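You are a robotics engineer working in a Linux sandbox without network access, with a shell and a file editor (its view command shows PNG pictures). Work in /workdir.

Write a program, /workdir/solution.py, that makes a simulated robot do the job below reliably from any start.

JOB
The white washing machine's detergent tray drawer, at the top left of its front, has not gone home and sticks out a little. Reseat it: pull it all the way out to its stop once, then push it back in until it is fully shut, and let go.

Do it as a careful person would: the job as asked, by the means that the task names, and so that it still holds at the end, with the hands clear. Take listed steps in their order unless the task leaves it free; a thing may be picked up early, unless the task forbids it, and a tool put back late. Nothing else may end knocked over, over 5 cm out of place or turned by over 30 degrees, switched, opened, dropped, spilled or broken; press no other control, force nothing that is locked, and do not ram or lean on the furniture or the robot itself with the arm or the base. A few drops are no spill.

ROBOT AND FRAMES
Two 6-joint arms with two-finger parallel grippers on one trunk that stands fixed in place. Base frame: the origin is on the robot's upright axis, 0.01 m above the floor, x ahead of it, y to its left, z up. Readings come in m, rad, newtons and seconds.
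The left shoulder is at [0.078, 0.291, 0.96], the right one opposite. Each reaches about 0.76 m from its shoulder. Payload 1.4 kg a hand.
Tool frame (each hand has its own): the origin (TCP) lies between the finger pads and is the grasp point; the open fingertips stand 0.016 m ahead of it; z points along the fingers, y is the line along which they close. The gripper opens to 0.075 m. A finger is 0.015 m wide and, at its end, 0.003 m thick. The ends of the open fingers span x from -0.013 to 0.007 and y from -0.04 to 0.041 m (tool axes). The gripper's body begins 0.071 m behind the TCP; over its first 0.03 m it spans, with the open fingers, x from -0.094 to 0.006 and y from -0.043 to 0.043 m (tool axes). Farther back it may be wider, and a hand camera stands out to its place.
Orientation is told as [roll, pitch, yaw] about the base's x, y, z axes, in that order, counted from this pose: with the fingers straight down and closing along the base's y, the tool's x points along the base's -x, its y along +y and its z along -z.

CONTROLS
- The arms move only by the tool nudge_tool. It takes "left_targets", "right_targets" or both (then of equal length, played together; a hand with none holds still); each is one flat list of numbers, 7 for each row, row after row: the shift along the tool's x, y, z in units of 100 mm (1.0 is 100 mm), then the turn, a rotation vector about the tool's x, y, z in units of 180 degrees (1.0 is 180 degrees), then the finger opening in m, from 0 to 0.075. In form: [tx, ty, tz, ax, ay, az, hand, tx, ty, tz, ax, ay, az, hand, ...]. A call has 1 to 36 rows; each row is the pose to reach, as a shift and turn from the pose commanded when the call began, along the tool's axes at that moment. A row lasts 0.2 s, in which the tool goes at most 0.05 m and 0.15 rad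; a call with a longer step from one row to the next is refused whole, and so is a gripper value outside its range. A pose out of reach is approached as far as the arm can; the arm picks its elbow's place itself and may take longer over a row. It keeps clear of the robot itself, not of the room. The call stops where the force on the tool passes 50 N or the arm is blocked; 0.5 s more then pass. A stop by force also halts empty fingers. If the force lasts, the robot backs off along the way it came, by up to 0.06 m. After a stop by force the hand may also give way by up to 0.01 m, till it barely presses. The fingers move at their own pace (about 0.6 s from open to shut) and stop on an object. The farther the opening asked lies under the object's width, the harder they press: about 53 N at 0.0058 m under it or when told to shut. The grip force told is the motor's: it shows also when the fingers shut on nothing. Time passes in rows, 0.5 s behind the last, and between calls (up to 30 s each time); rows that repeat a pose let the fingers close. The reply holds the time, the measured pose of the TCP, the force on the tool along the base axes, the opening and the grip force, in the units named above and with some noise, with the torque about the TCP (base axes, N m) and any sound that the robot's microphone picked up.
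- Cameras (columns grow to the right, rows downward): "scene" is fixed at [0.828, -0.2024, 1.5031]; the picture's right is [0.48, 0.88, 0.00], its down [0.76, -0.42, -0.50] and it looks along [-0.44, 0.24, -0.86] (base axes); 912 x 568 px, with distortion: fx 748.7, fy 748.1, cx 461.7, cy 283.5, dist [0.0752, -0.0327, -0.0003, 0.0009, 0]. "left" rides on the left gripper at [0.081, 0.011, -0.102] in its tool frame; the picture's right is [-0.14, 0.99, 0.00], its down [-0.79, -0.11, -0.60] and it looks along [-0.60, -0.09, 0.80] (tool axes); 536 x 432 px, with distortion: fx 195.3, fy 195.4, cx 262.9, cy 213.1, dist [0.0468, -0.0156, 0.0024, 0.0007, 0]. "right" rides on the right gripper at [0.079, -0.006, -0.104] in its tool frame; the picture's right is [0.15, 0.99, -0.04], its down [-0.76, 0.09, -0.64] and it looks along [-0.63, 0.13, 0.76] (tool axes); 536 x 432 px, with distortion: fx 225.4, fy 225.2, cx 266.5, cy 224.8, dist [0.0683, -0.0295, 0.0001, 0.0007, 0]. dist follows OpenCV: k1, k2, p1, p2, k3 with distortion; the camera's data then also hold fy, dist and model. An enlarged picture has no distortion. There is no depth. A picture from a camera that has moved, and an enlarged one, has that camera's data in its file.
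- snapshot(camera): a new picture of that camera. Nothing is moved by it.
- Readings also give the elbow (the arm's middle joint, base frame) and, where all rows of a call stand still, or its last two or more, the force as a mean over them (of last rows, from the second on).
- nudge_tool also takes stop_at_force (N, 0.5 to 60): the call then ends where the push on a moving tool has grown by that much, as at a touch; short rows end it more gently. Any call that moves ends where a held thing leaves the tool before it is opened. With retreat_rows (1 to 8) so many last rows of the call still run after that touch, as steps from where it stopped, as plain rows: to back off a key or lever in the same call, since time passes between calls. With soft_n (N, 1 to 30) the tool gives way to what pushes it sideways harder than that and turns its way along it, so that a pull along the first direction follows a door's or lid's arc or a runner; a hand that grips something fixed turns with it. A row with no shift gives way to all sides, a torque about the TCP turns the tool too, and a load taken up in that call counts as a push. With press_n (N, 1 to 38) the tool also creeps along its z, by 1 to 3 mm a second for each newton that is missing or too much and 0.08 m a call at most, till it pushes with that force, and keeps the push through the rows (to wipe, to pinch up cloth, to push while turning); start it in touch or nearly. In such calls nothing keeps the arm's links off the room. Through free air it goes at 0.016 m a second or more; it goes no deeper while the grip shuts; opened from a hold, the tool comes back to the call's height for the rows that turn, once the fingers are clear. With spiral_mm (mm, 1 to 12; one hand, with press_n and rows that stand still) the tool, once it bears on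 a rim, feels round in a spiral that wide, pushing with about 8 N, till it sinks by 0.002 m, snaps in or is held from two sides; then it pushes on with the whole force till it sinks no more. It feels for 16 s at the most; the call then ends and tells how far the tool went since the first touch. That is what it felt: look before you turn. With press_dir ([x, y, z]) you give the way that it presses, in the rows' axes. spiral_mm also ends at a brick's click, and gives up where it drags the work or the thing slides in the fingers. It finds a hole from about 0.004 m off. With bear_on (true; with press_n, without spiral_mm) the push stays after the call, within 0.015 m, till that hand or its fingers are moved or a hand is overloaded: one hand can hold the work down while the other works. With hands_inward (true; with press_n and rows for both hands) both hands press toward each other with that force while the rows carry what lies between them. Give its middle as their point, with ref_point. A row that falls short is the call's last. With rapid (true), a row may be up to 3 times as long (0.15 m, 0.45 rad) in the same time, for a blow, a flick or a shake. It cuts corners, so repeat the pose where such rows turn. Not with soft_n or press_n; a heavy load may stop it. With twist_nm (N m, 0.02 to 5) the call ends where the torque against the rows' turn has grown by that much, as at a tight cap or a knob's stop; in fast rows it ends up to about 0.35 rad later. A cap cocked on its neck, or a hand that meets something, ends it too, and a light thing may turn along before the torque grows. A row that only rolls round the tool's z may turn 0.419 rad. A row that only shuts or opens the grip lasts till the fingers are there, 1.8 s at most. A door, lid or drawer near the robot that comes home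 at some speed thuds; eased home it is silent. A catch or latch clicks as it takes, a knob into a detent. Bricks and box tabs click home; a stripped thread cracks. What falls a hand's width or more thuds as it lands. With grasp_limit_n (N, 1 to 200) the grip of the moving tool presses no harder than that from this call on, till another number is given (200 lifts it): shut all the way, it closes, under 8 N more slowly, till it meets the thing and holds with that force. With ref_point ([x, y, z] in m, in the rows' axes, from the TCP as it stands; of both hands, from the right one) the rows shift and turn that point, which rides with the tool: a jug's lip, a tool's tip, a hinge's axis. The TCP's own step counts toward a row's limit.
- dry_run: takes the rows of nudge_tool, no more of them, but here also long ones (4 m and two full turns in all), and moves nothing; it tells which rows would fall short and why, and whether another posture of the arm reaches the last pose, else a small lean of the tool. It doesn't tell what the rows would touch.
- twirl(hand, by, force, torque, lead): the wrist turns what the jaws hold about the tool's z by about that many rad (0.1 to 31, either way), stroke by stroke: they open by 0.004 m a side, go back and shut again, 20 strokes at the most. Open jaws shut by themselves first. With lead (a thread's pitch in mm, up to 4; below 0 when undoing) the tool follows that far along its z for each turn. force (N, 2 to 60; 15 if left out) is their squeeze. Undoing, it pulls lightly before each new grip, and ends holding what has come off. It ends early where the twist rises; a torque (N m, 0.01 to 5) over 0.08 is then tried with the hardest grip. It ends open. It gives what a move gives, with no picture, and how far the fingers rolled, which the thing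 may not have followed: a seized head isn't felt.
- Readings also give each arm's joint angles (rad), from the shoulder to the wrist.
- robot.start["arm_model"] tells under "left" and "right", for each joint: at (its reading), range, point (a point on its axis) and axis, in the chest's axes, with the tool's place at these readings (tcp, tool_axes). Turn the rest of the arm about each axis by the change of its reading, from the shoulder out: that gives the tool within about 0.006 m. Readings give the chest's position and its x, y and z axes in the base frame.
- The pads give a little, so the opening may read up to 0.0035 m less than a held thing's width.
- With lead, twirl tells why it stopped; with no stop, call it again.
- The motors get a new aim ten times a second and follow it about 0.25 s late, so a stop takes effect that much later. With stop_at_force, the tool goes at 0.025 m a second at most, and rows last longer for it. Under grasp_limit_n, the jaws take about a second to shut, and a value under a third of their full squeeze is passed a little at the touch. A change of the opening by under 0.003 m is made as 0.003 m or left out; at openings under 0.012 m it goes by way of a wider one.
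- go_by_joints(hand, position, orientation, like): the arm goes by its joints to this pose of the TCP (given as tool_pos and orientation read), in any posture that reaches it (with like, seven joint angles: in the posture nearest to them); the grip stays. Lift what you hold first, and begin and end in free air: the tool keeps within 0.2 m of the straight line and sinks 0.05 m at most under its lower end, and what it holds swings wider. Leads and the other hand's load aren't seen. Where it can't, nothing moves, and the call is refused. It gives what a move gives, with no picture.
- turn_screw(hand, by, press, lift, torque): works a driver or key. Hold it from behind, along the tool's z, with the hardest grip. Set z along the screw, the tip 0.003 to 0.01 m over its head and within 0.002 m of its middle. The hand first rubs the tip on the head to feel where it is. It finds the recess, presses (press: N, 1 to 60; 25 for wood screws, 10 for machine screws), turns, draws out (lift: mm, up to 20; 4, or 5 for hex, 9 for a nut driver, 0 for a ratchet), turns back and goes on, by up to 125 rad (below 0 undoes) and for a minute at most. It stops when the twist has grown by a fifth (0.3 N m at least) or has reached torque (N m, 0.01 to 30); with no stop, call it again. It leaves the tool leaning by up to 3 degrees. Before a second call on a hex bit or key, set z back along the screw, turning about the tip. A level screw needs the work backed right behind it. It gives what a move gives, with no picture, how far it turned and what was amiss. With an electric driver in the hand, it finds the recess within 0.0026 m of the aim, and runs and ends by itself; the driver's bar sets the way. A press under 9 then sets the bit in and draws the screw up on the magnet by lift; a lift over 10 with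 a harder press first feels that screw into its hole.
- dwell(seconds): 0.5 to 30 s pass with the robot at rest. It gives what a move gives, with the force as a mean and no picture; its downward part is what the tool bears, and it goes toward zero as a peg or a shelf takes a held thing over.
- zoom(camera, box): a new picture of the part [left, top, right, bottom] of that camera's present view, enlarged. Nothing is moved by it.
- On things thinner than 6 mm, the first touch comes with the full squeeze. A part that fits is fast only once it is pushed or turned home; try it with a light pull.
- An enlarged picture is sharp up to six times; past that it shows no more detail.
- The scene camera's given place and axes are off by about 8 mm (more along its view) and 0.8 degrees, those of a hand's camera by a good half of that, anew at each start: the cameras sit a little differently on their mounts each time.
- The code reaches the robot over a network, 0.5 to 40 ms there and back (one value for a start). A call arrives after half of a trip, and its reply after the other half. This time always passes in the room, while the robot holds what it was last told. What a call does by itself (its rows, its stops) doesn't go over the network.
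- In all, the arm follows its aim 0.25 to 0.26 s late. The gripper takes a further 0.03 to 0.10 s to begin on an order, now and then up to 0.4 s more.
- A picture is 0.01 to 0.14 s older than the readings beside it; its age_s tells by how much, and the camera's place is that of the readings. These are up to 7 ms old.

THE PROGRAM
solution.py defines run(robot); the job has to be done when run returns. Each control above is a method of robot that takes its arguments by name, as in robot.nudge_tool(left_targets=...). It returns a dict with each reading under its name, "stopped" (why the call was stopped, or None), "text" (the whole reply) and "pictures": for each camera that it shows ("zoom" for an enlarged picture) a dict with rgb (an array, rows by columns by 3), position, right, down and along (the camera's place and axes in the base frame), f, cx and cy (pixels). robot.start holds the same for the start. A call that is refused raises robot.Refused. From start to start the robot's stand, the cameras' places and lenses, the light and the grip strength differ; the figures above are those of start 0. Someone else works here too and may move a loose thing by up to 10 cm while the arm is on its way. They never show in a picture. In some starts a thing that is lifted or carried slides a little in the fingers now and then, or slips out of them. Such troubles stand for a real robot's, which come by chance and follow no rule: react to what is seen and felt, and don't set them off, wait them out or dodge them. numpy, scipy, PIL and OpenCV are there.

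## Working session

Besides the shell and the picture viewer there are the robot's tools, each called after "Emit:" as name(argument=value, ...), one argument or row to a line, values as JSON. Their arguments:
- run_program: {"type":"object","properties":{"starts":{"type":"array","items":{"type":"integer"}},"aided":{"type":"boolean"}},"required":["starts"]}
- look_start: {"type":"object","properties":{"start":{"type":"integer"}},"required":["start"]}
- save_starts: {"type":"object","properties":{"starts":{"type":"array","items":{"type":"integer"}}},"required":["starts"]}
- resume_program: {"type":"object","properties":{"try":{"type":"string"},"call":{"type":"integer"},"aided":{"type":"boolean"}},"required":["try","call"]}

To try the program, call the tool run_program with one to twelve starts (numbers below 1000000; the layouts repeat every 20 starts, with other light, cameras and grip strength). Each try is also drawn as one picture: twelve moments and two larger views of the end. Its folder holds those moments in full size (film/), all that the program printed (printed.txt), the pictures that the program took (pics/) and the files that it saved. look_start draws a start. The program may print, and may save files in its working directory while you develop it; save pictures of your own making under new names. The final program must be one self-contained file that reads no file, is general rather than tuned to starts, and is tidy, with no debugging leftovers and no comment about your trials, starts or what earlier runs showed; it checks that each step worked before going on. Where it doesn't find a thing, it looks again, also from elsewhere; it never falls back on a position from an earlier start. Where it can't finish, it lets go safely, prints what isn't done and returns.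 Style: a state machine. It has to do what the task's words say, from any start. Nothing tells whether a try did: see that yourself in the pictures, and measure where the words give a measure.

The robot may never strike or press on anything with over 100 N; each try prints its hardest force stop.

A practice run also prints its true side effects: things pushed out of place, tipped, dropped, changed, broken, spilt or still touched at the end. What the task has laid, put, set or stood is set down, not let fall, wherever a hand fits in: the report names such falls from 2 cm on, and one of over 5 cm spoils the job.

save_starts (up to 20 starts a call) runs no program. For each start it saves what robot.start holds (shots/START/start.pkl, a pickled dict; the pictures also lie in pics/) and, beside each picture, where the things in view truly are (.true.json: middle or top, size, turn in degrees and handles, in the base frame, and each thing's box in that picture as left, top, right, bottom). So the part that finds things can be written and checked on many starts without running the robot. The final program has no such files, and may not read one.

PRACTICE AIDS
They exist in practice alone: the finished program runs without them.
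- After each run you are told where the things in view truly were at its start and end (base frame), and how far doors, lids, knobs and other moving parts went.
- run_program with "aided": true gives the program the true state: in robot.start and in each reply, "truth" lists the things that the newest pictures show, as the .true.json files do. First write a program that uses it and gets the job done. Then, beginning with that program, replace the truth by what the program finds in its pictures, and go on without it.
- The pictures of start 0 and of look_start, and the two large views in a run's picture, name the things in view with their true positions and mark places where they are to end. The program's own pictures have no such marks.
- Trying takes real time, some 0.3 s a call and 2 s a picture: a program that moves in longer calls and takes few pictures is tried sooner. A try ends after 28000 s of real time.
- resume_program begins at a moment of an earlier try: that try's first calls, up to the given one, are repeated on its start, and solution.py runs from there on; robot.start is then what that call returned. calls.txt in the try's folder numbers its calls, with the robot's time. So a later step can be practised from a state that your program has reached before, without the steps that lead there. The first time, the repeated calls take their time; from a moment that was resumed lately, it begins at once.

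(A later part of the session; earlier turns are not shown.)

```bash
cd /workdir && ls runs | tail -15 && cat runs/026_start733354/dev.txt | head -150
```

```text
025_start900189
025_start910210
025_start920231
026_start611107
026_start622218
026_start711112
026_start722233
026_start733354
026_start744475
026_start755596
026_start766617
026_start777738
026_start788859
026_start799962
026_start900189
== search
  t 4.8 cmd [  56.1 -122.5  -38.7] pos [ 360.7 -259.   932.8] F [-0.4  1.1  2.6] gap 28.5 0.0213   
  t 9.7 cmd [ 53.6  69.4 -20. ] pos [ 409.9 -192.3  906.2] F [-2.4 -1.6  1.3] gap 28.5 0.0213   
  L 92.0 head 47.1 mid [628.2  43.9 880.1] ridge [  0.    1.  -62.8] tips 1 [ 0.  0. 16.] att None
== make_room
== survey
  t 12.8 cmd [152.6   2.1 -73.8] pos [ 292.9 -431.9  839.1] F [-0.5  0.2  3.3] gap 28.5 0.0213   
  t 14.3 cmd [25.9 10.7 -7.8] pos [ 320.5 -422.3  835.8] F [-2.1  0.5  2.5] gap 28.5 0.0213   
  t 15.8 cmd [31.6  1.6 -9.2] pos [ 351.7 -420.2  826.5] F [-2.8 -0.2  3.7] gap 28.5 0.0213   
  t 17.3 cmd [22.8 -3.1 -0.6] pos [ 368.8 -426.9  825.9] F [-2.5  0.3  2.9] gap 28.5 0.0213   
  L 89.0 head 48.3 mid [607.1  35.5 886.9] ridge [  0.    0.5 -60. ] tips 1 [-6.8 -7.2 23.1] att [  0.1 -15.7]
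== reach
  t 19.2 cmd [ 8.  -6.7 -5.8] pos [-56.7  -5.4 -67.8] F [-3.2  1.5  2.1] gap 28.5 0.0213   
     look True tip [28.1 -3.3 -1.3] drawn 0.6
  t 20.6 cmd [ 8.  -3.3 -0.9] pos [-48.   -8.3 -68.8] F [-2.8  0.9  2.8] gap 28.5 0.0213   
     look True tip [19.3 -0.4  0.3] drawn 0.6
  t 22.1 cmd [ 7.7 -0.4  0.2] pos [-39.5 -10.  -68. ] F [-1.9  0.5  2.8] gap 28.5 0.0213   
     look True tip [10.9  2.5 -0.8] drawn 0.6
  t 23.3 cmd [ 4.4 -0.  -0.5] pos [-36.2 -10.8 -69.4] F [-4.7  0.8  2.1] gap 28.5 0.0213   
     look True tip [7.8 4.2 1. ] drawn 0.4
  t 24.5 cmd [3.1 0.  0.7] pos [-32.4 -11.7 -68.4] F [-3.7  0.4  2.6] gap 28.5 0.0213   
     look True tip [ 4.2  4.8 -0.1] drawn 0.2
  t 25.8 cmd [ 3.  -0.  -0.1] pos [-30.3 -11.1 -68.4] F [-2.7  1.1  2.5] gap 28.5 0.0213   
     look True tip [ 1.9  4.3 -0. ] drawn 0.4
  t 27.0 cmd [ 3. -0. -0.] pos [-28.3 -12.  -68.4] F [-5.   1.6  3.5] gap 28.5 0.0213   
     look True tip [0.2 5.3 0.1] drawn 0.1
  t 28.2 cmd [ 3. -0.  0.] pos [-26.4 -11.9 -68.4] F [-6.9  1.5  3.2] gap 28.5 0.0192   
     look True tip [0.3 5.3 0.2] drawn -2.0
== grip
  t 29.4 cmd [2. 0. 0.] pos [-23.8 -11.7 -68.4] F [-5.3  1.3  2.6] gap 20.5 0.0178   
  t 30.6 cmd [1. 0. 0.] pos [-22.3 -11.8 -66.2] F [-6.2  1.7  3.6] gap 15.0 0.017   
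== pull
  t 32.5 cmd [-3.  0.  0.] pos [-22.3 -11.8 -66.1] F [-1.8 -1.3  2. ] gap 15.0 0.0169   
  t 34.4 cmd [-3.  0.  0.] pos [-22.6 -12.  -66. ] F [ 3.5 -1.3  0.6] gap 15.0 0.0169   
  t 36.4 cmd [-3.  0.  0.] pos [-25.3 -12.3 -65.9] F [ 4.6 -2.6 -0.7] gap 15.0 0.0195   
  t 38.5 cmd [-3.  0.  0.] pos [-27.1 -12.7 -65.8] F [ 5.6 -1.7  0. ] gap 14.7 0.0211   
  t 40.4 cmd [-3.  0.  0.] pos [-29.4 -12.9 -65.9] F [ 6.7 -2.2 -0.3] gap 14.7 0.0232   
  t 42.4 cmd [-3.  0.  0.] pos [-33.6 -12.4 -65.9] F [ 5.4 -1.8 -0.1] gap 14.7 0.0271   
  t 45.5 cmd [-40.   0.   0.] pos [-52.9 -12.4 -66.3] F [-1.9 -0.6 -0.3] gap 14.7 0.0468  the force on the tool changed by a  
  t 47.4 cmd [-3.  0.  0.] pos [-53.6 -13.8 -66.3] F [ 1.6 -0.6  0.1] gap 14.7 0.0468   
  t 49.3 cmd [-3.  0.  0.] pos [-54.7 -14.1 -66.2] F [ 3.8 -2.  -1.1] gap 14.7 0.0477   
  t 51.2 cmd [-3.  0.  0.] pos [-56.9 -14.2 -66.4] F [ 5.4 -1.7 -2. ] gap 14.7 0.0498   
  t 53.2 cmd [-3.  0.  0.] pos [-60.1 -14.7 -66.5] F [ 6.3 -1.2 -2.1] gap 14.7 0.0527   
  t 55.1 cmd [-3.  0.  0.] pos [-63.3 -14.2 -66.6] F [ 6.3 -1.8 -2.2] gap 14.7 0.0561   
  t 61.0 cmd [-40.   0.   0.] pos [-103.2  -14.7  -67.5] F [ 5.8 -1.  -3.8] gap 14.7 0.0956   
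  t 67.0 cmd [-40.   0.   0.] pos [-144.3  -14.7  -68.2] F [ 3.5 -1.8 -4.8] gap 14.7 0.1367   
  t 71.2 cmd [-40.   0.   0.] pos [-167.5  -14.3  -69.4] F [ 0.6 -0.2 -0.5] gap 14.7 0.1598  the force on the tool changed by a  
  t 73.1 cmd [-3.  0.  0.] pos [-167.8  -14.7  -69.3] F [ 4.2 -1.7 -0.6] gap 14.7 0.1598   
  t 75.0 cmd [-3.  0.  0.] pos [-168.1  -14.8  -69.3] F [ 6.7 -0.9 -4.2] gap 14.4 0.1598   
  t 77.0 cmd [-3.  0.  0.] pos [-168.3  -14.9  -69.3] F [ 9.6 -1.  -4.7] gap 14.7 0.1598   
  t 78.1 cmd [-3.  0.  0.] pos [-168.4  -14.7  -69.3] F [10.3 -2.2 -8.2] gap 14.4 0.1598  SHORT out of reach, approached as far as the arm can: row 3 (row 3: joint 4 at its end (1 is at the shoulder); short by 0.003 m and 0.017 rad)
right joints allow a tu 
  t 79.3 cmd [0. 0. 0.] pos [-168.3  -14.8  -69.2] F [12.  -1.9 -8.8] gap 15.0 0.1598   
  t 81.2 cmd [-2.7  0.   0. ] pos [-169.7  -14.4  -70.3] F [13.8 -1.9 -8.8] gap 15.0 0.1598   
  t 83.2 cmd [-2.5  0.   0. ] pos [-169.9  -14.3  -70.5] F [14.2 -2.  -9. ] gap 15.0 0.1598   
  t 85.1 cmd [-2.5  0.   0. ] pos [-170.   -14.3  -70.5] F [ 18.4  -4.4 -11.6] gap 15.0 0.1598   
== push
  t 86.8 cmd [2. 0. 0.] pos [-170.1  -14.3  -70.5] F [ 17.7  -3.5 -10.1] gap 15.0 0.1598   
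  t 88.5 cmd [ 2.1 -0.   0. ] pos [-169.8  -14.2  -70.5] F [14.  -2.2 -8.9] gap 15.0 0.1598   
  t 90.5 cmd [ 2.5 -0.   0. ] pos [-169.   -14.6  -69.5] F [12.6 -2.4 -8.2] gap 15.0 0.1598   
  t 92.4 cmd [ 2.7 -0.   0. ] pos [-167.9  -15.   -68.8] F [10.6 -1.8 -8.4] gap 15.0 0.1598   
  t 94.3 cmd [ 2.8 -0.   0. ] pos [-167.7  -15.   -68.8] F [ 5.7 -1.4 -7. ] gap 15.0 0.1598   
  t 96.3 cmd [ 3. -0.  0.] pos [-167.5  -15.   -68.9] F [ 3.2 -1.4 -4. ] gap 15.0 0.1598   
  t 98.2 cmd [ 3. -0.  0.] pos [-167.2  -14.3  -68.5] F [-1.7  0.8 -2.8] gap 15.0 0.1598   
  t 100.2 cmd [ 3. -0.  0.] pos [-166.4  -13.4  -68.7] F [-3.3  2.  -2.2] gap 15.0 0.1598   
  t 102.3 cmd [ 3. -0.  0.] pos [-164.5  -13.5  -68.7] F [-5.   3.2 -1.2] gap 15.0 0.1577   
  t 104.4 cmd [ 3. -0.  0.] pos [-162.5  -13.3  -68.6] F [-5.   2.4 -1.1] gap 15.0 0.1561   
  t 106.3 cmd [ 3. -0.  0.] pos [-158.1  -13.3  -68.7] F [-5.2  2.2  0. ] gap 15.0 0.1517   
  t 112.5 cmd [40. -0.  0.] pos [-117.8  -13.4  -68. ] F [-5.5  1.4  2.5] gap 15.0 0.1114   
  t 118.4 cmd [40. -0.  0.] pos [-77.  -14.3 -66.8] F [-5.9  3.   1.7] gap 15.0 0.0703   
  t 124.5 cmd [40. -0.  0.] pos [-37.1 -13.9 -66. ] F [-6.2  2.4  3.4] gap 15.0 0.0307   
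  t 129.3 cmd [40. -0.  0.] pos [ -8.9 -13.6 -64.8] F [-1.4  0.5 -0.8] gap 15.0 0.0026  the force on the tool changed by a  
  t 131.2 cmd [ 3. -0.  0.] pos [ -8.4 -12.8 -65.1] F [-6.2  1.3  1.5] gap 15.0 0.0026   
  t 133.2 cmd [ 3. -0.  0.] pos [ -8.1 -12.6 -65.1] F [-12.1   3.2   2.8] gap 15.0 0.0025   
  t 135.1 cmd [2.9 0.  0. ] pos [ -5.6 -12.6 -65.2] F [-15.2   4.1   4.8] gap 15.0 -0.0   
  t 137.0 cmd [2.6 0.  0. ] pos [ -5.4 -12.5 -65.3] F [-21.1   5.5   7. ] gap 15.0 -0.0   
  t 138.7 cmd [ 1.9 -0.   0. ] pos [ -5.2 -12.5 -65.4] F [-25.1   7.7   6.9] gap 15.0 -0.0   
  t 139.9 cmd [-4. -0.  0.] pos [ -5.4 -12.6 -65.3] F [-18.    5.3   5.2] gap 15.0 -0.0   
  t 141.0 cmd [-2.8  0.   0. ] pos [ -5.6 -13.  -65. ] F [-9.7  3.3  2.3] gap 15.0 -0.0   
  t 142.1 cmd [-1.1  0.   0. ] pos [ -5.9 -13.3 -64.9] F [-7.2  2.3  2.1] gap 15.0 -0.0   
  t 143.3 cmd [-1. -0.  0.] pos [ -5.8 -13.2 -64.9] F [-8.1  2.3  1.8] gap 15.0 -0.0   
  t 144.4 cmd [-1. -0.  0.] pos [ -5.9 -13.1 -64.8] F [-4.4  1.2  1.2] gap 15.0 -0.0   
  t 145.5 cmd [-1. -0.  0.] pos [ -6.1 -13.2 -64.8] F [-2.3  0.5  0. ] gap 15.0 -0.0   
     look True tip [0.7 5.8 4.1] drawn -20.9
== release
  t 147.2 cmd [0. 0. 0.] pos [ -6.3 -13.4 -65.4] F [-2.7  0.2  0.3] gap 20.8 -0.0   
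  t 148.3 cmd [-4. -0.  0.] pos [-10.4 -13.1 -70.2] F [ 3.7 -0.2 -2.2] gap 27.8 0.0   
  t 150.4 cmd [-41.9  -0.    0. ] pos [-51.8 -11.1 -76.1] F [ 3.3  0.4 -4. ] gap 27.8 0.0   
  t 151.6 cmd [0. 0. 0.] pos [-49.8 -12.8 -65.2] F [ 1.4 -0.1 -1.2] gap 27.8 0.0   
     look True tip [42.6  3.3 -3.2] drawn -20.5
== check
== withdraw
  t 153.8 cmd [-97.4  -0.   40. ] pos [-149.1  -12.6  -33.2] F [ 2.4 -0.3 -3.5] gap 27.8 0.0   
```

Emit:
run_program(
  starts=[400,401,402,403,404,405,406,407,408,409,410,411],
)

```text
start 400: the program ran to its end; ended at 132 s after 76 calls; force stops 1, the hardest at 50 N; side effects: none; picture: runs/027_start400/film.png
truly, at the start (base frame, m): detergent drawer middle [0.713, 0.022, 0.827], slid to 0.0216 (shut 0.0, open 0.162); steel mixing bowl middle [0.717, 0.213, 1.001], turned -143.0 degrees
truly, at the end (base frame, m): detergent drawer middle [0.728, 0.038, 0.827], slid to 0.0001 (shut 0.0, open 0.162); steel mixing bowl middle [0.717, 0.213, 1.001], turned -143.0 degrees
truly, parts that move: detergent drawer slides from 0 (shut) to 162 (open) mm: 21.6 at the start, -0 to 161.7 on the way, 0.1 at the end
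The drawer met its stop after 0.147 m.
The drawer is home, 0.021 m deeper than it was found.
Done: the drawer was pulled out to its stop and is shut.

start 401: the program ran to its end; ended at 143 s after 85 calls; force stops 0; side effects: none; picture: runs/027_start401/film.png
truly, at the start (base frame, m): detergent drawer middle [0.714, -0.064, 0.733], slid to 0.019 (shut 0.0, open 0.143); dish brush middle [0.704, 0.347, 0.855], turned -124.0 degrees; steel mixing bowl middle [0.787, 0.121, 0.886], turned -128.0 degrees; right sink cupboard door middle [0.497, 0.193, 0.444], turned to 0.0 degrees (shut 0.0, open 88.0)
truly, at the end (base frame, m): detergent drawer middle [0.728, -0.051, 0.733], slid to 0.0 (shut 0.0, open 0.143); washing machine programme dial middle [0.848, -0.25, 0.738], turned to -0.0 degrees (shut 0.0, open 300.0); dish brush middle [0.704, 0.347, 0.855], turned -124.0 degrees; steel mixing bowl middle [0.787, 0.121, 0.886], turned -128.0 degrees; sponge middle [0.969, -0.214, 0.851]; right sink cupboard door middle [0.497, 0.193, 0.444], turned to 0.0 degrees (shut 0.0, open 88.0)
truly, parts that move: detergent drawer slides from 0 (shut) to 143 (open) mm: 19 at the start, -0 to 142.6 on the way, 0 at the end; right sink cupboard door turns from 0 (shut) to 88 (open) degrees: 0 at the start, 0 to 0 on the way, 0 at the end; washing machine programme dial turns from 0 (shut) to 300 (open) degrees: -0 at the start, -0 to -0 on the way, -0 at the end
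The drawer met its stop after 0.130 m.
The drawer is home, 0.018 m deeper than it was found.
Done: the drawer was pulled out to its stop and is shut.

start 402: the program ran to its end; ended at 143 s after 86 calls; force stops 0; side effects: none; picture: runs/027_start402/film.png
truly, at the start (base frame, m): detergent drawer middle [0.57, 0.067, 0.823], slid to 0.0212 (shut 0.0, open 0.159); dish brush middle [0.568, 0.51, 0.959], turned -123.0 degrees; steel mixing bowl middle [0.58, 0.261, 0.994], turned -106.0 degrees
truly, at the end (base frame, m): detergent drawer middle [0.586, 0.081, 0.823], slid to 0.0 (shut 0.0, open 0.159); dish brush middle [0.568, 0.51, 0.959], turned -123.0 degrees; washing machine programme dial middle [0.71, -0.147, 0.829], turned to 0.0 degrees (shut 0.0, open 300.0); steel mixing bowl middle [0.58, 0.261, 0.994], turned -106.0 degrees
truly, parts that move: detergent drawer slides from 0 (shut) to 159 (open) mm: 21.2 at the start, -0 to 158.9 on the way, 0 at the end; washing machine programme dial turns from 0 (shut) to 300 (open) degrees: 0 at the start, 0 to 0 on the way, 0 at the end
The drawer met its stop after 0.143 m.
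The drawer is home, 0.021 m deeper than it was found.
Done: the drawer was pulled out to its stop and is shut.

start 403: the program ran to its end; ended at 128 s after 79 calls; force stops 1, the hardest at 50 N; side effects: none; picture: runs/027_start403/film.png
truly, at the start (base frame, m): detergent drawer middle [0.714, -0.006, 0.727], slid to 0.0188 (shut 0.0, open 0.141); dish brush middle [0.645, 0.335, 0.848], turned -148.0 degrees; steel mixing bowl middle [0.759, 0.228, 0.879], turned -102.0 degrees; right sink cupboard door middle [0.48, 0.233, 0.441], turned to 0.0 degrees (shut 0.0, open 88.0)
truly, at the end (base frame, m): detergent drawer middle [0.726, 0.008, 0.727], slid to 0.0003 (shut 0.0, open 0.141); dish brush middle [0.645, 0.335, 0.848], turned -148.0 degrees; steel mixing bowl middle [0.759, 0.228, 0.879], turned -102.0 degrees; right sink cupboard door middle [0.48, 0.233, 0.441], turned to 0.0 degrees (shut 0.0, open 88.0)
truly, parts that move: detergent drawer slides from 0 (shut) to 141 (open) mm: 18.8 at the start, -0 to 141.3 on the way, 0.3 at the end; right sink cupboard door turns from 0 (shut) to 88 (open) degrees: 0 at the start, 0 to 0 on the way, 0 at the end; washing machine programme dial turns from 0 (shut) to 300 (open) degrees: -0 at the start, -0 to -0 on the way, -0 at the end
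The drawer met its stop after 0.129 m.
The drawer is home, 0.018 m deeper than it was found.
Done: the drawer was pulled out to its stop and is shut.

start 404: the program ran to its end; ended at 126 s after 74 calls; force stops 0; side effects: none; picture: runs/027_start404/film.png
truly, at the start (base frame, m): 
truly, at the end (base frame, m): 
The drawer met its stop after 0.130 m.
The drawer is home, 0.019 m deeper than it was found.
Done: the drawer was pulled out to its stop and is shut.

start 405: the program ran to its end; ended at 129 s after 77 calls; force stops 0; side effects: none; picture: runs/027_start405/film.png
truly, at the start (base frame, m): detergent drawer middle [0.719, 0.024, 0.73], slid to 0.019 (shut 0.0, open 0.142); dish brush middle [0.661, 0.444, 0.851], turned -131.0 degrees; kitchen tap lever middle [0.716, 0.683, 0.903], turned to -0.0 degrees (shut 0.0, open 40.0); kitchen tap spout middle [0.627, 0.683, 1.134], turned to 0.0 degrees (shut 0.0, open 60.0); sugar jar middle [0.793, 0.459, 0.88], turned -102.0 degrees
truly, at the end (base frame, m): 
truly, parts that move: detergent drawer slides from 0 (shut) to 142 (open) mm: 19 at the start, 19 to 142.4 on the way, 140.8 at the end; kitchen tap lever turns from 0 (shut) to 40 (open) degrees: -0 at the start, -0 to -0 on the way, -0 at the end; kitchen tap spout turns from 0 (shut) to 60 (open) degrees: 0 at the start, 0 to 0 on the way, 0 at the end; washing machine programme dial turns from 0 (shut) to 300 (open) degrees: -0 at the start, -0 to -0 on the way, -0 at the end
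The drawer met its stop after 0.130 m.
The drawer is home, 0.018 m deeper than it was found.
Done: the drawer was pulled out to its stop and is shut.

start 406: the program ran to its end; ended at 125 s after 71 calls; force stops 0; side effects: none; picture: runs/027_start406/film.png
truly, at the start (base frame, m): detergent drawer middle [0.696, 0.066, 0.816], slid to 0.021 (shut 0.0, open 0.158); dish brush middle [0.628, 0.503, 0.95], turned -123.0 degrees
truly, at the end (base frame, m): 
truly, parts that move: detergent drawer slides from 0 (shut) to 158 (open) mm: 21 at the start, 21 to 21 on the way, 21 at the end
The drawer met its stop after 0.143 m.
The drawer is home, 0.020 m deeper than it was found.
Done: the drawer was pulled out to its stop and is shut.

start 407: the program ran to its end; ended at 134 s after 78 calls; force stops 1, the hardest at 50 N; side effects: none; picture: runs/027_start407/film.png
truly, at the start (base frame, m): detergent drawer middle [0.752, -0.003, 0.735], slid to 0.0191 (shut 0.0, open 0.143); dish brush middle [0.698, 0.345, 0.857], turned -152.0 degrees; steel mixing bowl middle [0.792, 0.174, 0.889], turned -94.0 degrees
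truly, at the end (base frame, m): detergent drawer middle [0.765, 0.012, 0.735], slid to 0.0001 (shut 0.0, open 0.143); dish brush middle [0.698, 0.345, 0.857], turned -152.0 degrees; sponge middle [0.991, -0.081, 0.854]; steel mixing bowl middle [0.792, 0.174, 0.889], turned -94.0 degrees
truly, parts that move: detergent drawer slides from 0 (shut) to 143 (open) mm: 19.1 at the start, -0 to 142.9 on the way, 0.1 at the end; washing machine programme dial turns from 0 (shut) to 300 (open) degrees: -0 at the start, -0 to -0 on the way, -0 at the end; right sink cupboard door turns from 0 (shut) to 88 (open) degrees: 0 at the start, 0 to 0 on the way, 0 at the end
The drawer met its stop after 0.129 m.
The drawer is home, 0.018 m deeper than it was found.
Done: the drawer was pulled out to its stop and is shut.

start 408: the program ran to its end; ended at 140 s after 83 calls; force stops 0; side effects: none; picture: runs/027_start408/film.png
truly, at the start (base frame, m): detergent drawer middle [0.682, -0.012, 0.809], slid to 0.0207 (shut 0.0, open 0.156); dish brush middle [0.662, 0.379, 0.942], turned -131.0 degrees
truly, at the end (base frame, m): detergent drawer middle [0.697, 0.003, 0.809], slid to 0.0 (shut 0.0, open 0.156); washing machine programme dial middle [0.825, -0.217, 0.815], turned to 0.0 degrees (shut 0.0, open 300.0); dish brush middle [0.662, 0.379, 0.942], turned -131.0 degrees
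truly, parts that move: detergent drawer slides from 0 (shut) to 156 (open) mm: 20.7 at the start, 0 to 155.5 on the way, 0 at the end; washing machine programme dial turns from 0 (shut) to 300 (open) degrees: 0 at the start, 0 to 0 on the way, 0 at the end
The drawer met its stop after 0.143 m.
The drawer is home, 0.020 m deeper than it was found.
Done: the drawer was pulled out to its stop and is shut.

start 409: the program ran to its end; ended at 131 s after 78 calls; force stops 0; side effects: none; picture: runs/027_start409/film.png
truly, at the start (base frame, m): detergent drawer middle [0.72, -0.024, 0.815], slid to 0.0212 (shut 0.0, open 0.159)
truly, at the end (base frame, m): detergent drawer middle [0.735, -0.009, 0.815], slid to 0.0 (shut 0.0, open 0.159)
truly, parts that move: detergent drawer slides from 0 (shut) to 159 (open) mm: 21.2 at the start, -0 to 158.8 on the way, 0 at the end
The drawer met its stop after 0.144 m.
The drawer is home, 0.020 m deeper than it was found.
Done: the drawer was pulled out to its stop and is shut.

start 410: the program ran to its end; ended at 127 s after 73 calls; force stops 0; side effects: none; picture: runs/027_start410/film.png
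truly, at the start (base frame, m): detergent drawer middle [0.674, 0.032, 0.832], slid to 0.0214 (shut 0.0, open 0.161); steel mixing bowl middle [0.709, 0.25, 1.005], turned -105.0 degrees; right sink cupboard door middle [0.407, 0.301, 0.507], turned to 0.0 degrees (shut 0.0, open 88.0)
truly, at the end (base frame, m): detergent drawer middle [0.688, 0.048, 0.832], slid to 0.0 (shut 0.0, open 0.161); steel mixing bowl middle [0.709, 0.25, 1.005], turned -105.0 degrees; sponge middle [0.951, -0.077, 0.966]; right sink cupboard door middle [0.407, 0.301, 0.507], turned to 0.0 degrees (shut 0.0, open 88.0)
truly, parts that move: detergent drawer slides from 0 (shut) to 161 (open) mm: 21.4 at the start, 0 to 160.5 on the way, 0 at the end; right sink cupboard door turns from 0 (shut) to 88 (open) degrees: 0 at the start, 0 to 0 on the way, 0 at the end; washing machine programme dial turns from 0 (shut) to 300 (open) degrees: 0 at the start, 0 to 0 on the way, 0 at the end
The drawer met its stop after 0.145 m.
The drawer is home, 0.021 m deeper than it was found.
Done: the drawer was pulled out to its stop and is shut.

start 411: the program ran to its end; ended at 132 s after 77 calls; force stops 0; side effects: none; picture: runs/027_start411/film.png
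truly, at the start (base frame, m): detergent drawer middle [0.733, -0.08, 0.8], slid to 0.0207 (shut 0.0, open 0.155)
truly, at the end (base frame, m): detergent drawer middle [0.749, -0.067, 0.8], slid to 0.0001 (shut 0.0, open 0.155); washing machine programme dial middle [0.859, -0.296, 0.805], turned to 0.0 degrees (shut 0.0, open 300.0); steel mixing bowl middle [0.804, 0.115, 0.967], turned -131.0 degrees; sponge middle [0.996, -0.239, 0.929]
truly, parts that move: detergent drawer slides from 0 (shut) to 155 (open) mm: 20.7 at the start, -0 to 155.3 on the way, 0.1 at the end; washing machine programme dial turns from 0 (shut) to 300 (open) degrees: 0 at the start, 0 to 0 on the way, 0 at the end
The drawer met its stop after 0.140 m.
The drawer is home, 0.020 m deeper than it was found.
Done: the drawer was pulled out to its stop and is shut.
```

```bash
cd /workdir && sed -n 268,572p solution.py
```

```text
def find_fingertips(views):
    """The point between the fingertips in the tool frame as the camera sees it, else None.
    The views are blended: the fingers stay in place in them, while the room blurs."""
    view, cell, shape = views[-1], 0.0002, (220, 400)
    sight = np.array([0, 0, TIP_AHEAD]) - view.eye
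    across = np.array([0.0, 1.0, 0.0])
    outward = unit(np.cross(across, sight))
    rows, columns = ((index - index.mean()) * cell for index in np.indices(shape))
    pixels = view.pixels(sight + rows[..., None] * outward + columns[..., None] * across)
    blend = np.exp(np.mean([np.log1p(other.gray) for other in views], axis=0))
    flat = cv2.remap(blend, pixels.astype(np.float32), None, cv2.INTER_LINEAR, borderMode=cv2.BORDER_REPLICATE)
    flat = cv2.GaussianBlur(flat, (0, 0), 1.5)
    finger, ground = np.percentile(flat, [3, 60])
    points = []
    for share in (0.5, 0.42, 0.35, 0.28, 0.22, 0.15):
        parts, count = label(flat < finger + share * (ground - finger))
        tips = []
        for part in (parts == k for k in range(1, count + 1)):
            end = rows[part].max()
            if part[0].any() and 15e-6 < (part & (rows > end - 0.008)).sum() * cell ** 2 < 65e-6:
                tips.append((end, columns[part & (rows > end - 0.0015)].mean()))
        if len(tips) == 2:
            (lead, span), (out, side) = np.abs(np.subtract(*tips)), np.mean(tips, axis=0)
            size = span / (view.gap + TIP_THICKNESS)
            if lead < 0.002 and abs(size - 1) < 0.15:
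                points.append(view.eye + (sight + out * outward + side * across) / size)
    return np.median(points, axis=0) if points else None


def hand_axes(heading, pitch):
    """Tool axes with the fingers one above the other, pointing along heading and pitch down."""
    ahead = np.array([np.cos(heading), np.sin(heading), 0.0])
    z = ahead * np.cos(pitch) - UP * np.sin(pitch)
    y = -ahead * np.sin(pitch) - UP * np.cos(pitch)
    return np.column_stack([np.cross(y, z), y, z])


class Arm:
    """One arm: its latest readings, its moves, its reach and its camera."""

    def __init__(self, robot, side):
        self.robot, self.side = robot, side
        self.model = {key: np.array(value, float) for key, value in robot.start["arm_model"][side].items()}
        self.chest = np.array(robot.start["chest position"], float)
        self.chest_axes = np.array(robot.start["chest axes"], float).T
        self.heard = ""
        self.read(robot.start)
        self.opening = min(self.gap, 0.075)

    def read(self, reply):
        self.tcp = np.array(reply[f"{self.side}_tool_pos"], float)
        self.axes = Rotation.from_euler("xyz", reply[f"{self.side}_orientation"]).as_matrix() @ FINGERS_DOWN
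        self.force = np.array(reply[f"{self.side}_wrist_force"], float)
        self.gap = float(reply[f"{self.side}_finger_gap"])
        self.stopped = reply["stopped"]
        self.fell_short = "out of reach" in reply["text"]
        self.heard += str(reply.get("heard", ""))

    def shift(self, way=(0, 0, 0), speed=0.1, opening=None, axes=None, touch=None):
        """Shift the commanded pose along the base axes; with touch, end at that rise of force."""
        if opening is not None:
            self.opening = opening
        way = self.axes.T @ np.asarray(way, float)
        twist = np.zeros(3) if axes is None else turn_vector(self.axes.T @ axes)
        count = max(np.linalg.norm(way) / (speed * ROW_SECONDS), np.linalg.norm(twist) / 0.12, 1)
        count = min(int(np.ceil(count)), MOST_ROWS)
        shares = np.minimum(np.arange(1, count + 3) / count, 1)
        rows = np.column_stack([np.outer(shares, way * 10), np.outer(shares, twist / np.pi),
                                np.full(len(shares), self.opening)])
        order = {f"{self.side}_targets": rows.ravel().tolist()}
        if touch is not None:
            order["stop_at_force"] = float(touch)
        self.read(self.robot.nudge_tool(**order))

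    def go(self, position, axes=None, **options):
        """Go through free air to a pose; True if the hand got there."""
        self.shift(position - self.tcp, axes=axes, **options)
        return np.linalg.norm(position - self.tcp) < 0.025

    def view(self):
        picture = self.robot.snapshot(camera=self.side)["pictures"][self.side]
        return View(picture, self.tcp, self.axes, self.gap)

    def enlarge(self, view, room, spot):
        """An enlarged picture of the lettering at a spot of the view, and of what is under it."""
        corners = sight_lines(spot[:2] + [0, 0.45 * spot[2]], 2.2 * spot[2], (2, 2))
        pixels = view.pixels(corners.reshape(-1, 3) @ room @ view.axes)
        size = np.array(view.gray.shape[::-1])
        low = np.clip(pixels.min(axis=0), 0, size - 40)
        high = np.clip(pixels.max(axis=0), low + 40, size)
        picture = self.robot.zoom(camera=self.side, box=[int(v) for v in (*low, *high)])["pictures"]["zoom"]
        return View(picture, self.tcp, self.axes, self.gap)

    def shoulder(self):
        """The point on the shoulder's upright axis at the height of the chest."""
        return self.chest + self.chest_axes @ (self.model["point"][0] * [1, 1, 0])

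    def pose_at(self, joints):
        model = self.model
        turned, moved = np.eye(3), np.zeros(3)
        for step, point in zip(turn(model["axis"] * (joints - model["at"])[:, None]), model["point"]):
            moved = moved + turned @ (point - step @ point)
            turned = turned @ step
        return (self.chest + self.chest_axes @ (turned @ model["tcp"] + moved),
                self.chest_axes @ turned @ model["tool_axes"].T)

    def shortfall(self, position, axes):
        """By how much the arm misses a pose if every joint keeps clear of its ends."""
        low, high = self.model["range"].T
        free = high > low
        margin = np.array([0.1, 0.05, 0.0, 0.15, 0.07, 0.1, 0.05])
        bounds = (low + margin)[free], (high - margin)[free]

        def miss(angles):
            joints = self.model["at"].copy()
            joints[free] = angles
            place, turned = self.pose_at(joints)
            return np.r_[place - position, 0.2 * turn_vector(turned @ axes.T)]

        guess = np.clip(self.model["at"][free], bounds[0] + 0.01, bounds[1] - 0.01)
        return np.linalg.norm(least_squares(miss, guess, bounds=bounds, max_nfev=40).fun)


class Drawer:
    """What the camera has told of the drawer's front."""

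    def __init__(self, room, pattern):
        self.room = room                # turns read base axes into true room axes
        self.pattern = pattern
        self.heading = np.arctan2(room[0, 1], room[0, 0])
        self.print_length = None
        self.middle = None              # of the lettering, in the frame of the arm's readings
        self.ridge = None               # middle of its upper edge, from that middle, in room axes

    @property
    def level(self):
        """Turns a way in room axes into a way for the TCP."""
        return turn(self.heading * UP)

    @property
    def inward(self):
        return self.level[:, 0]

    @property
    def leftward(self):
        return self.level[:, 1]

    def from_tcp(self, view, spot, print_length):
        """The way from the TCP to the lettering's middle, in room axes."""
        return self.room @ view.axes @ view.eye + np.array([1, -spot[0], -spot[1]]) * print_length / spot[2]

    def expected_spot(self, view):
        ahead, left, up = self.level.T @ (self.middle - view.tcp) - self.room @ view.axes @ view.eye
        return np.array([-left, -up, self.print_length]) / max(ahead, 0.05)

    def sight(self, view, slack=0.12):
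        """Find the lettering in a view and note its place; returns its spot or None."""
        spot = track_print(view, self.room, self.pattern, self.expected_spot(view), slack)
        if spot is None:
            tracked = (track_print(view, self.room, self.pattern, other, 0.2)
                       for other in print_candidates(view, self.room)[:3])
            spot = next((found for found in tracked if found is not None), None)
        if spot is not None:
            self.middle = view.tcp + self.level @ self.from_tcp(view, spot, self.print_length)
        return spot

    def triangulate(self, sightings, heading_doubt):
        """Fit the lettering's length and the runner's heading to (view, spot) pairs; returns the worst miss."""
        def places(x):
            return np.array([view.tcp + turn(x[0] * UP) @ self.from_tcp(view, spot, x[1])
                             for view, spot in sightings])

        def misses(x):
            return ((places(x) - places(x).mean(axis=0)) * [1, 1, 0.3]).ravel()

        fit = least_squares(lambda x: np.r_[misses(x) / 0.001, (x[0] - self.heading) / heading_doubt],
                            [self.heading, 0.1]).x
        self.heading, self.print_length = fit
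        self.middle = places(fit)[-1]
        return np.abs(misses(fit)).max()


class State(Enum):
    SEARCH = auto()
    MAKE_ROOM = auto()
    SURVEY = auto()
    REACH = auto()
    GRIP = auto()
    PULL = auto()
    PUSH = auto()
    RELEASE = auto()
    CHECK = auto()
    WITHDRAW = auto()
    END = auto()


class Feel(Enum):
    SLIDES = auto()
    FIRM = auto()
    LOST = auto()


class Unable(Exception):
    """The job can't go on; the text tells why."""


class Reseat:
    """The state machine. Each state's method does its step, checks it and returns the next state."""

    MOST_VISITS = {State.SEARCH: 2 * len(LOOKS), State.SURVEY: 5, State.REACH: 9}

    def __init__(self, robot):
        self.robot = robot
        self.arm, self.idle_arm = Arm(robot, "right"), Arm(robot, "left")
        self.visits = dict.fromkeys(State, 0)
        self.drawer = None
        self.grip_axes = None
        self.far_views = []
        self.fingertips = np.array([0, 0, TIP_AHEAD])
        self.aim = TIP_OVER_RIDGE   # mended by what a failed approach has felt
        self.found_at = None        # the lettering's place before the drawer was touched
        self.slipped_at = None      # how far out the drawer stood when it last pulled free of the grip
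        self.seated_at = None       # and when it had just been pressed home
        self.sliding_force = 6.0
        self.missed_grips = 0
        self.pulled_out = False
        self.shut = False

    def run(self):
        state = State.SEARCH
        while state is not State.END:
            self.visits[state] += 1
            try:
                if self.visits[state] > self.MOST_VISITS.get(state, np.inf):
                    raise Unable(f"the step '{state.name.lower()}' failed again and again")
                state = getattr(self, state.name.lower())()
            except (Unable, self.robot.Refused, ValueError, cv2.error) as reason:
                print(f"Giving up: {reason}")
                state = State.END if state is State.WITHDRAW else State.WITHDRAW
        if not self.pulled_out:
            print("Not done: the drawer has not been pulled out to its stop.")
        if not self.shut:
            print("Not done: the drawer has not been shut.")
        else:
            print("Done: the drawer was pulled out to its stop and is shut.")

    # States

    def search(self):
        """Look for lettering with a grip ridge under it; each visit looks from another place."""
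        arm = self.arm
        swing, drop = LOOKS[(self.visits[State.SEARCH] - 1) % len(LOOKS)]
        arm.go(arm.shoulder() + turn(swing * UP) @ LOOKOUT - drop * UP,
               hand_axes(LOOKOUT_HEADING + swing, LOOKOUT_PITCH), opening=OPENING)
        view = arm.view()
        self.far_views.append(view)
        edges = straight_edges(view)
        if len(edges) < 10:
            return State.SEARCH
        rooms = turn(np.outer(np.arange(4) * np.pi / 2, UP)) @ find_room(edges)
        facing = rooms[:, 0] @ view.axes @ view.mount[:, 2]
        for room in rooms[np.argsort(-facing)[:2]]:
            for spot in print_candidates(view, room)[:4]:
                enlarged = arm.enlarge(view, room, spot)
                lettering = read_print(enlarged, room, spot)
                if lettering is not None:
                    self.drawer = self.take_range(enlarged, edges, room, *lettering)
                    return State.SEARCH if self.drawer is None else State.MAKE_ROOM
        return State.SEARCH

    def make_room(self):
        """If the left hand hangs near the drawer's path, take it aside and away from the furniture."""
        idle, drawer = self.idle_arm, self.drawer
        lacking = HANDS_APART - (idle.tcp - drawer.middle) @ drawer.leftward
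        if lacking > 0.01:
            idle.shift(lacking * (drawer.leftward - 0.3 * drawer.inward), touch=20)
            if idle.stopped:
                idle.shift(-0.02 * drawer.leftward)
        return State.SURVEY

    def survey(self):
        """Come nearer in the grip's attitude and measure the front, the ridge and the fingertips."""
        arm, drawer = self.arm, self.drawer
        self.choose_attitude(nearest=-0.16, farthest=0.04)
        views, ridges = [], []
        for clearance, height in ((0.15, 0.025), (0.11, 0.015), (0.075, 0.01), (0.045, 0.01)):
            arm.go(self.tcp_for(clearance, height), self.grip_axes)
            view = arm.view()
            spot = drawer.sight(view, slack=0.25)
            if spot is None:
                return State.SEARCH
            views.append((view, spot))
            if 0.06 < clearance < 0.13:
                ridges.append((arm.enlarge(view, drawer.room, spot), spot))
            if len(views) == 3:
                drawer.triangulate(views, heading_doubt=0.03)
        edges = np.vstack([straight_edges(view) for view, _ in views])
        drawer.room = fit_room(edges, drawer.room, doubt=0.03)
        sightings = self.track_again(views)
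        if len(sightings) < 3 or drawer.triangulate(sightings, heading_doubt=0.1) > 0.004:
            return State.SEARCH
        ridges = [find_ridge(view, drawer.room, spot, drawer.print_length)
                  for view, spot in self.track_again(ridges) + sightings[1:3]]
        ridges = [ridge for ridge in ridges if ridge is not None]
```

View /workdir/runs/027_start404/film.png

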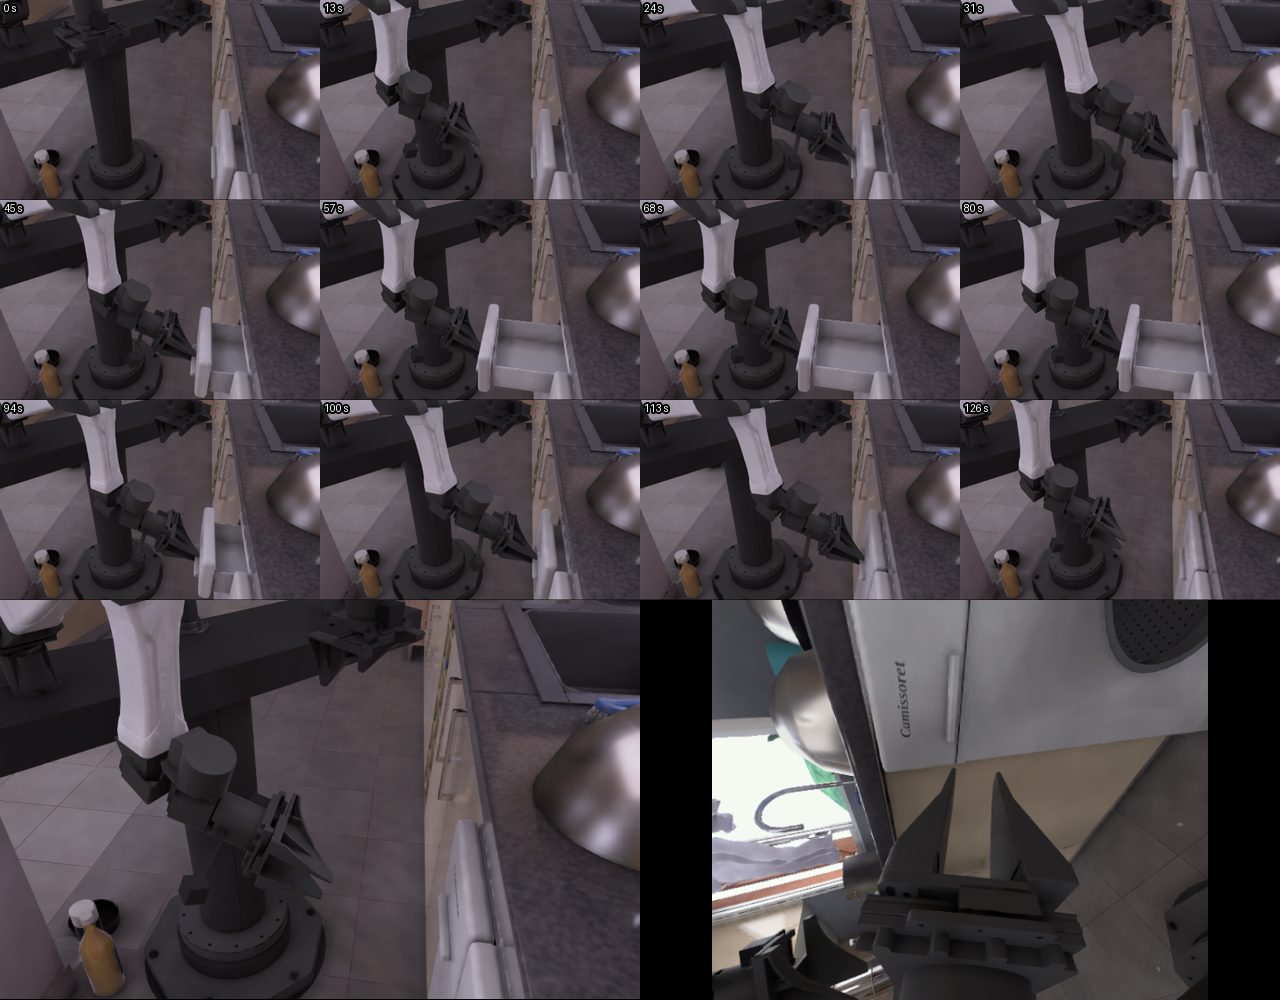

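View /workdir/runs/027_start405/film.png

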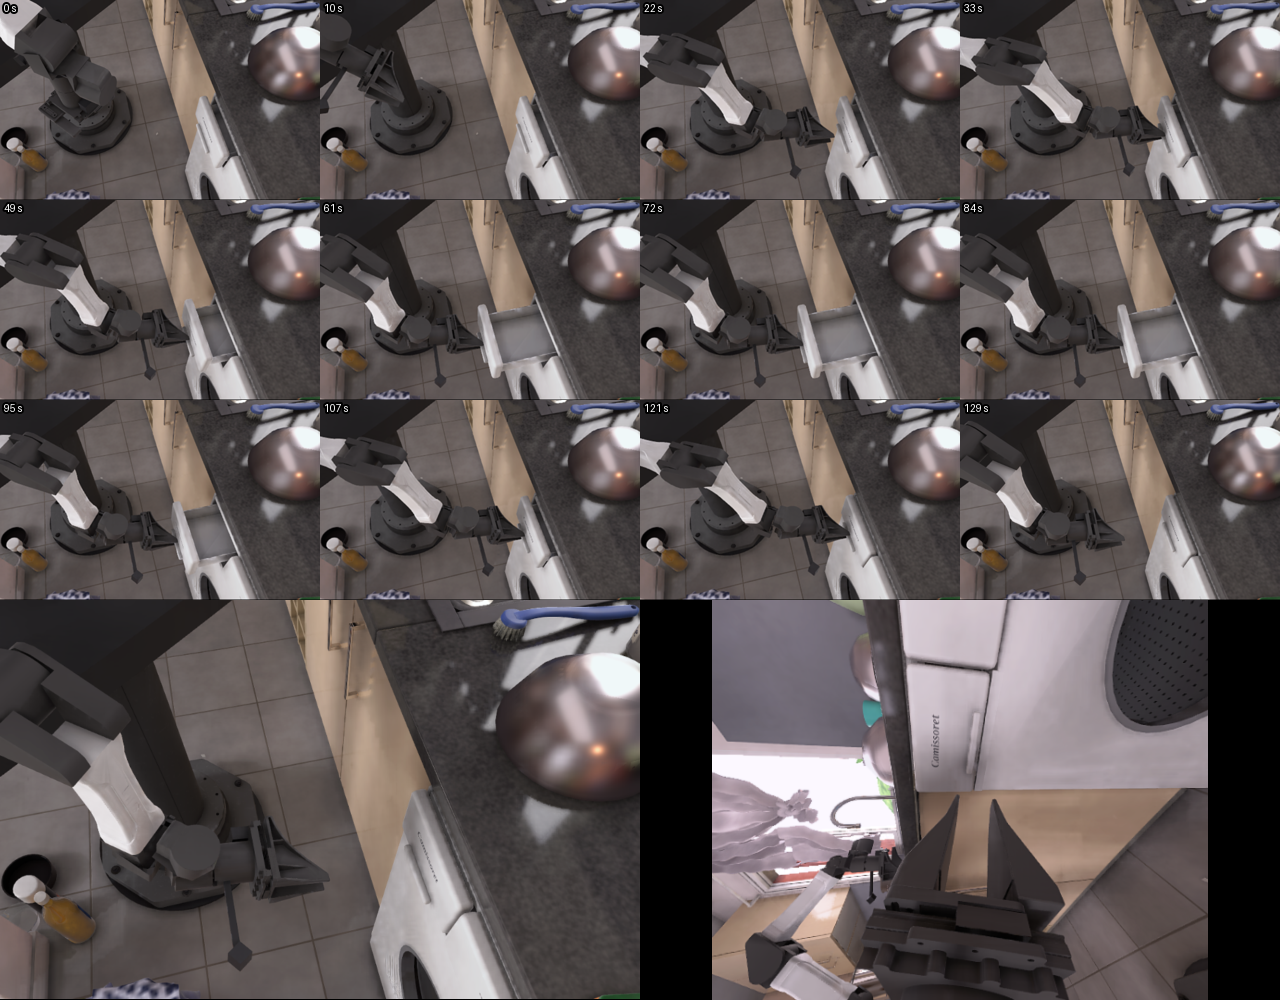

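View /workdir/runs/027_start406/film.png

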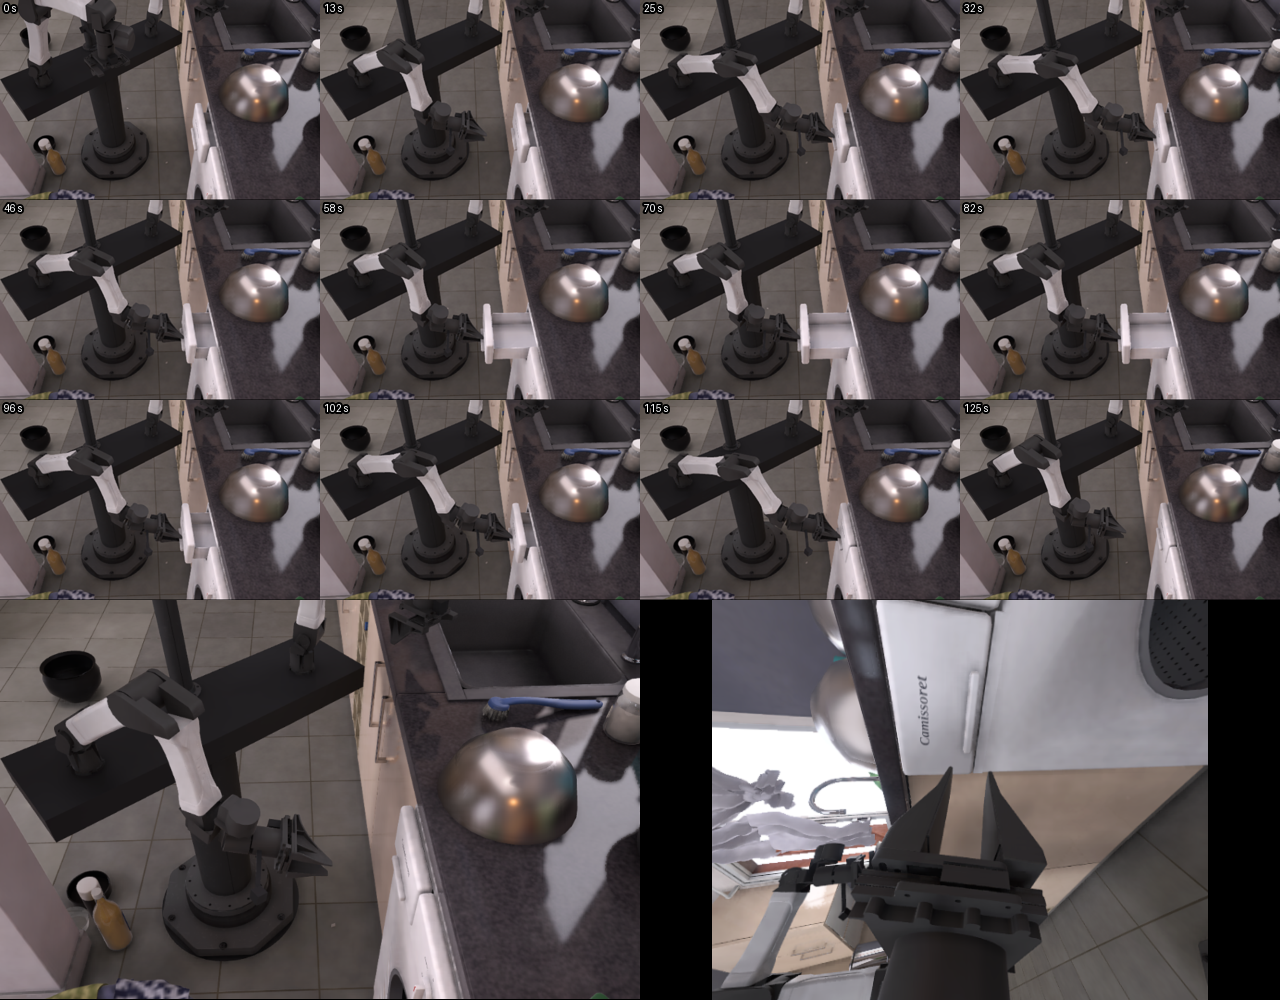

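```bash
cd /workdir && ls runs/027_start405 runs/027_start405/film runs/027_start405/pics; tail -25 runs/027_start405/calls.txt | cut -c1-260; echo; grep -n -i "50\b\|force" runs/027_start400/calls.txt | cut -c1-260 | tail
```

```text
runs/027_start405:
calls.txt
film
film.png
pics
printed.txt
solution.py

runs/027_start405/film:
00_0s.png
01_10s.png
02_22s.png
03_33s.png
04_49s.png
05_61s.png
06_72s.png
07_84s.png
08_95s.png
09_107s.png
10_121s.png
11_129s.png

runs/027_start405/pics:
000_left.json
000_left.png
000_right.json
000_right.png
000_scene.json
000_scene.png
002_right.json
002_right.png
003_zoom.json
003_zoom.png
006_right.json
006_right.png
007_zoom.json
007_zoom.png
010_right.json
010_right.png
013_right.json
013_right.png
014_zoom.json
014_zoom.png
016_right.json
016_right.png
017_zoom.json
017_zoom.png
019_right.json
019_right.png
021_right.json
021_right.png
024_right.json
024_right.png
026_right.json
026_right.png
028_right.json
028_right.png
030_right.json
030_right.png
033_right.json
033_right.png
035_right.json
035_right.png
037_right.json
037_right.png
039_right.json
039_right.png
091_right.json
091_right.png
096_right.json
096_right.png
53 77.9 s nudge_tool
54 79.8 s nudge_tool
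55 81.8 s nudge_tool
56 83.7 s nudge_tool
57 85.6 s nudge_tool
58 87.6 s nudge_tool
59 89.5 s nudge_tool
60 95.5 s nudge_tool
61 101.4 s nudge_tool
62 107.3 s nudge_tool
63 110.1 s nudge_tool
64 112.0 s nudge_tool
65 113.9 s nudge_tool
66 115.9 s nudge_tool
67 117.4 s nudge_tool
68 118.6 s nudge_tool
69 119.7 s nudge_tool
70 120.9 s nudge_tool
71 120.9 s snapshot
72 122.3 s nudge_tool
73 123.5 s nudge_tool
74 125.6 s nudge_tool
75 126.8 s nudge_tool
76 126.8 s snapshot
77 129.0 s nudge_tool

40:40 50.1 s nudge_tool
50:50 75.4 s nudge_tool
```

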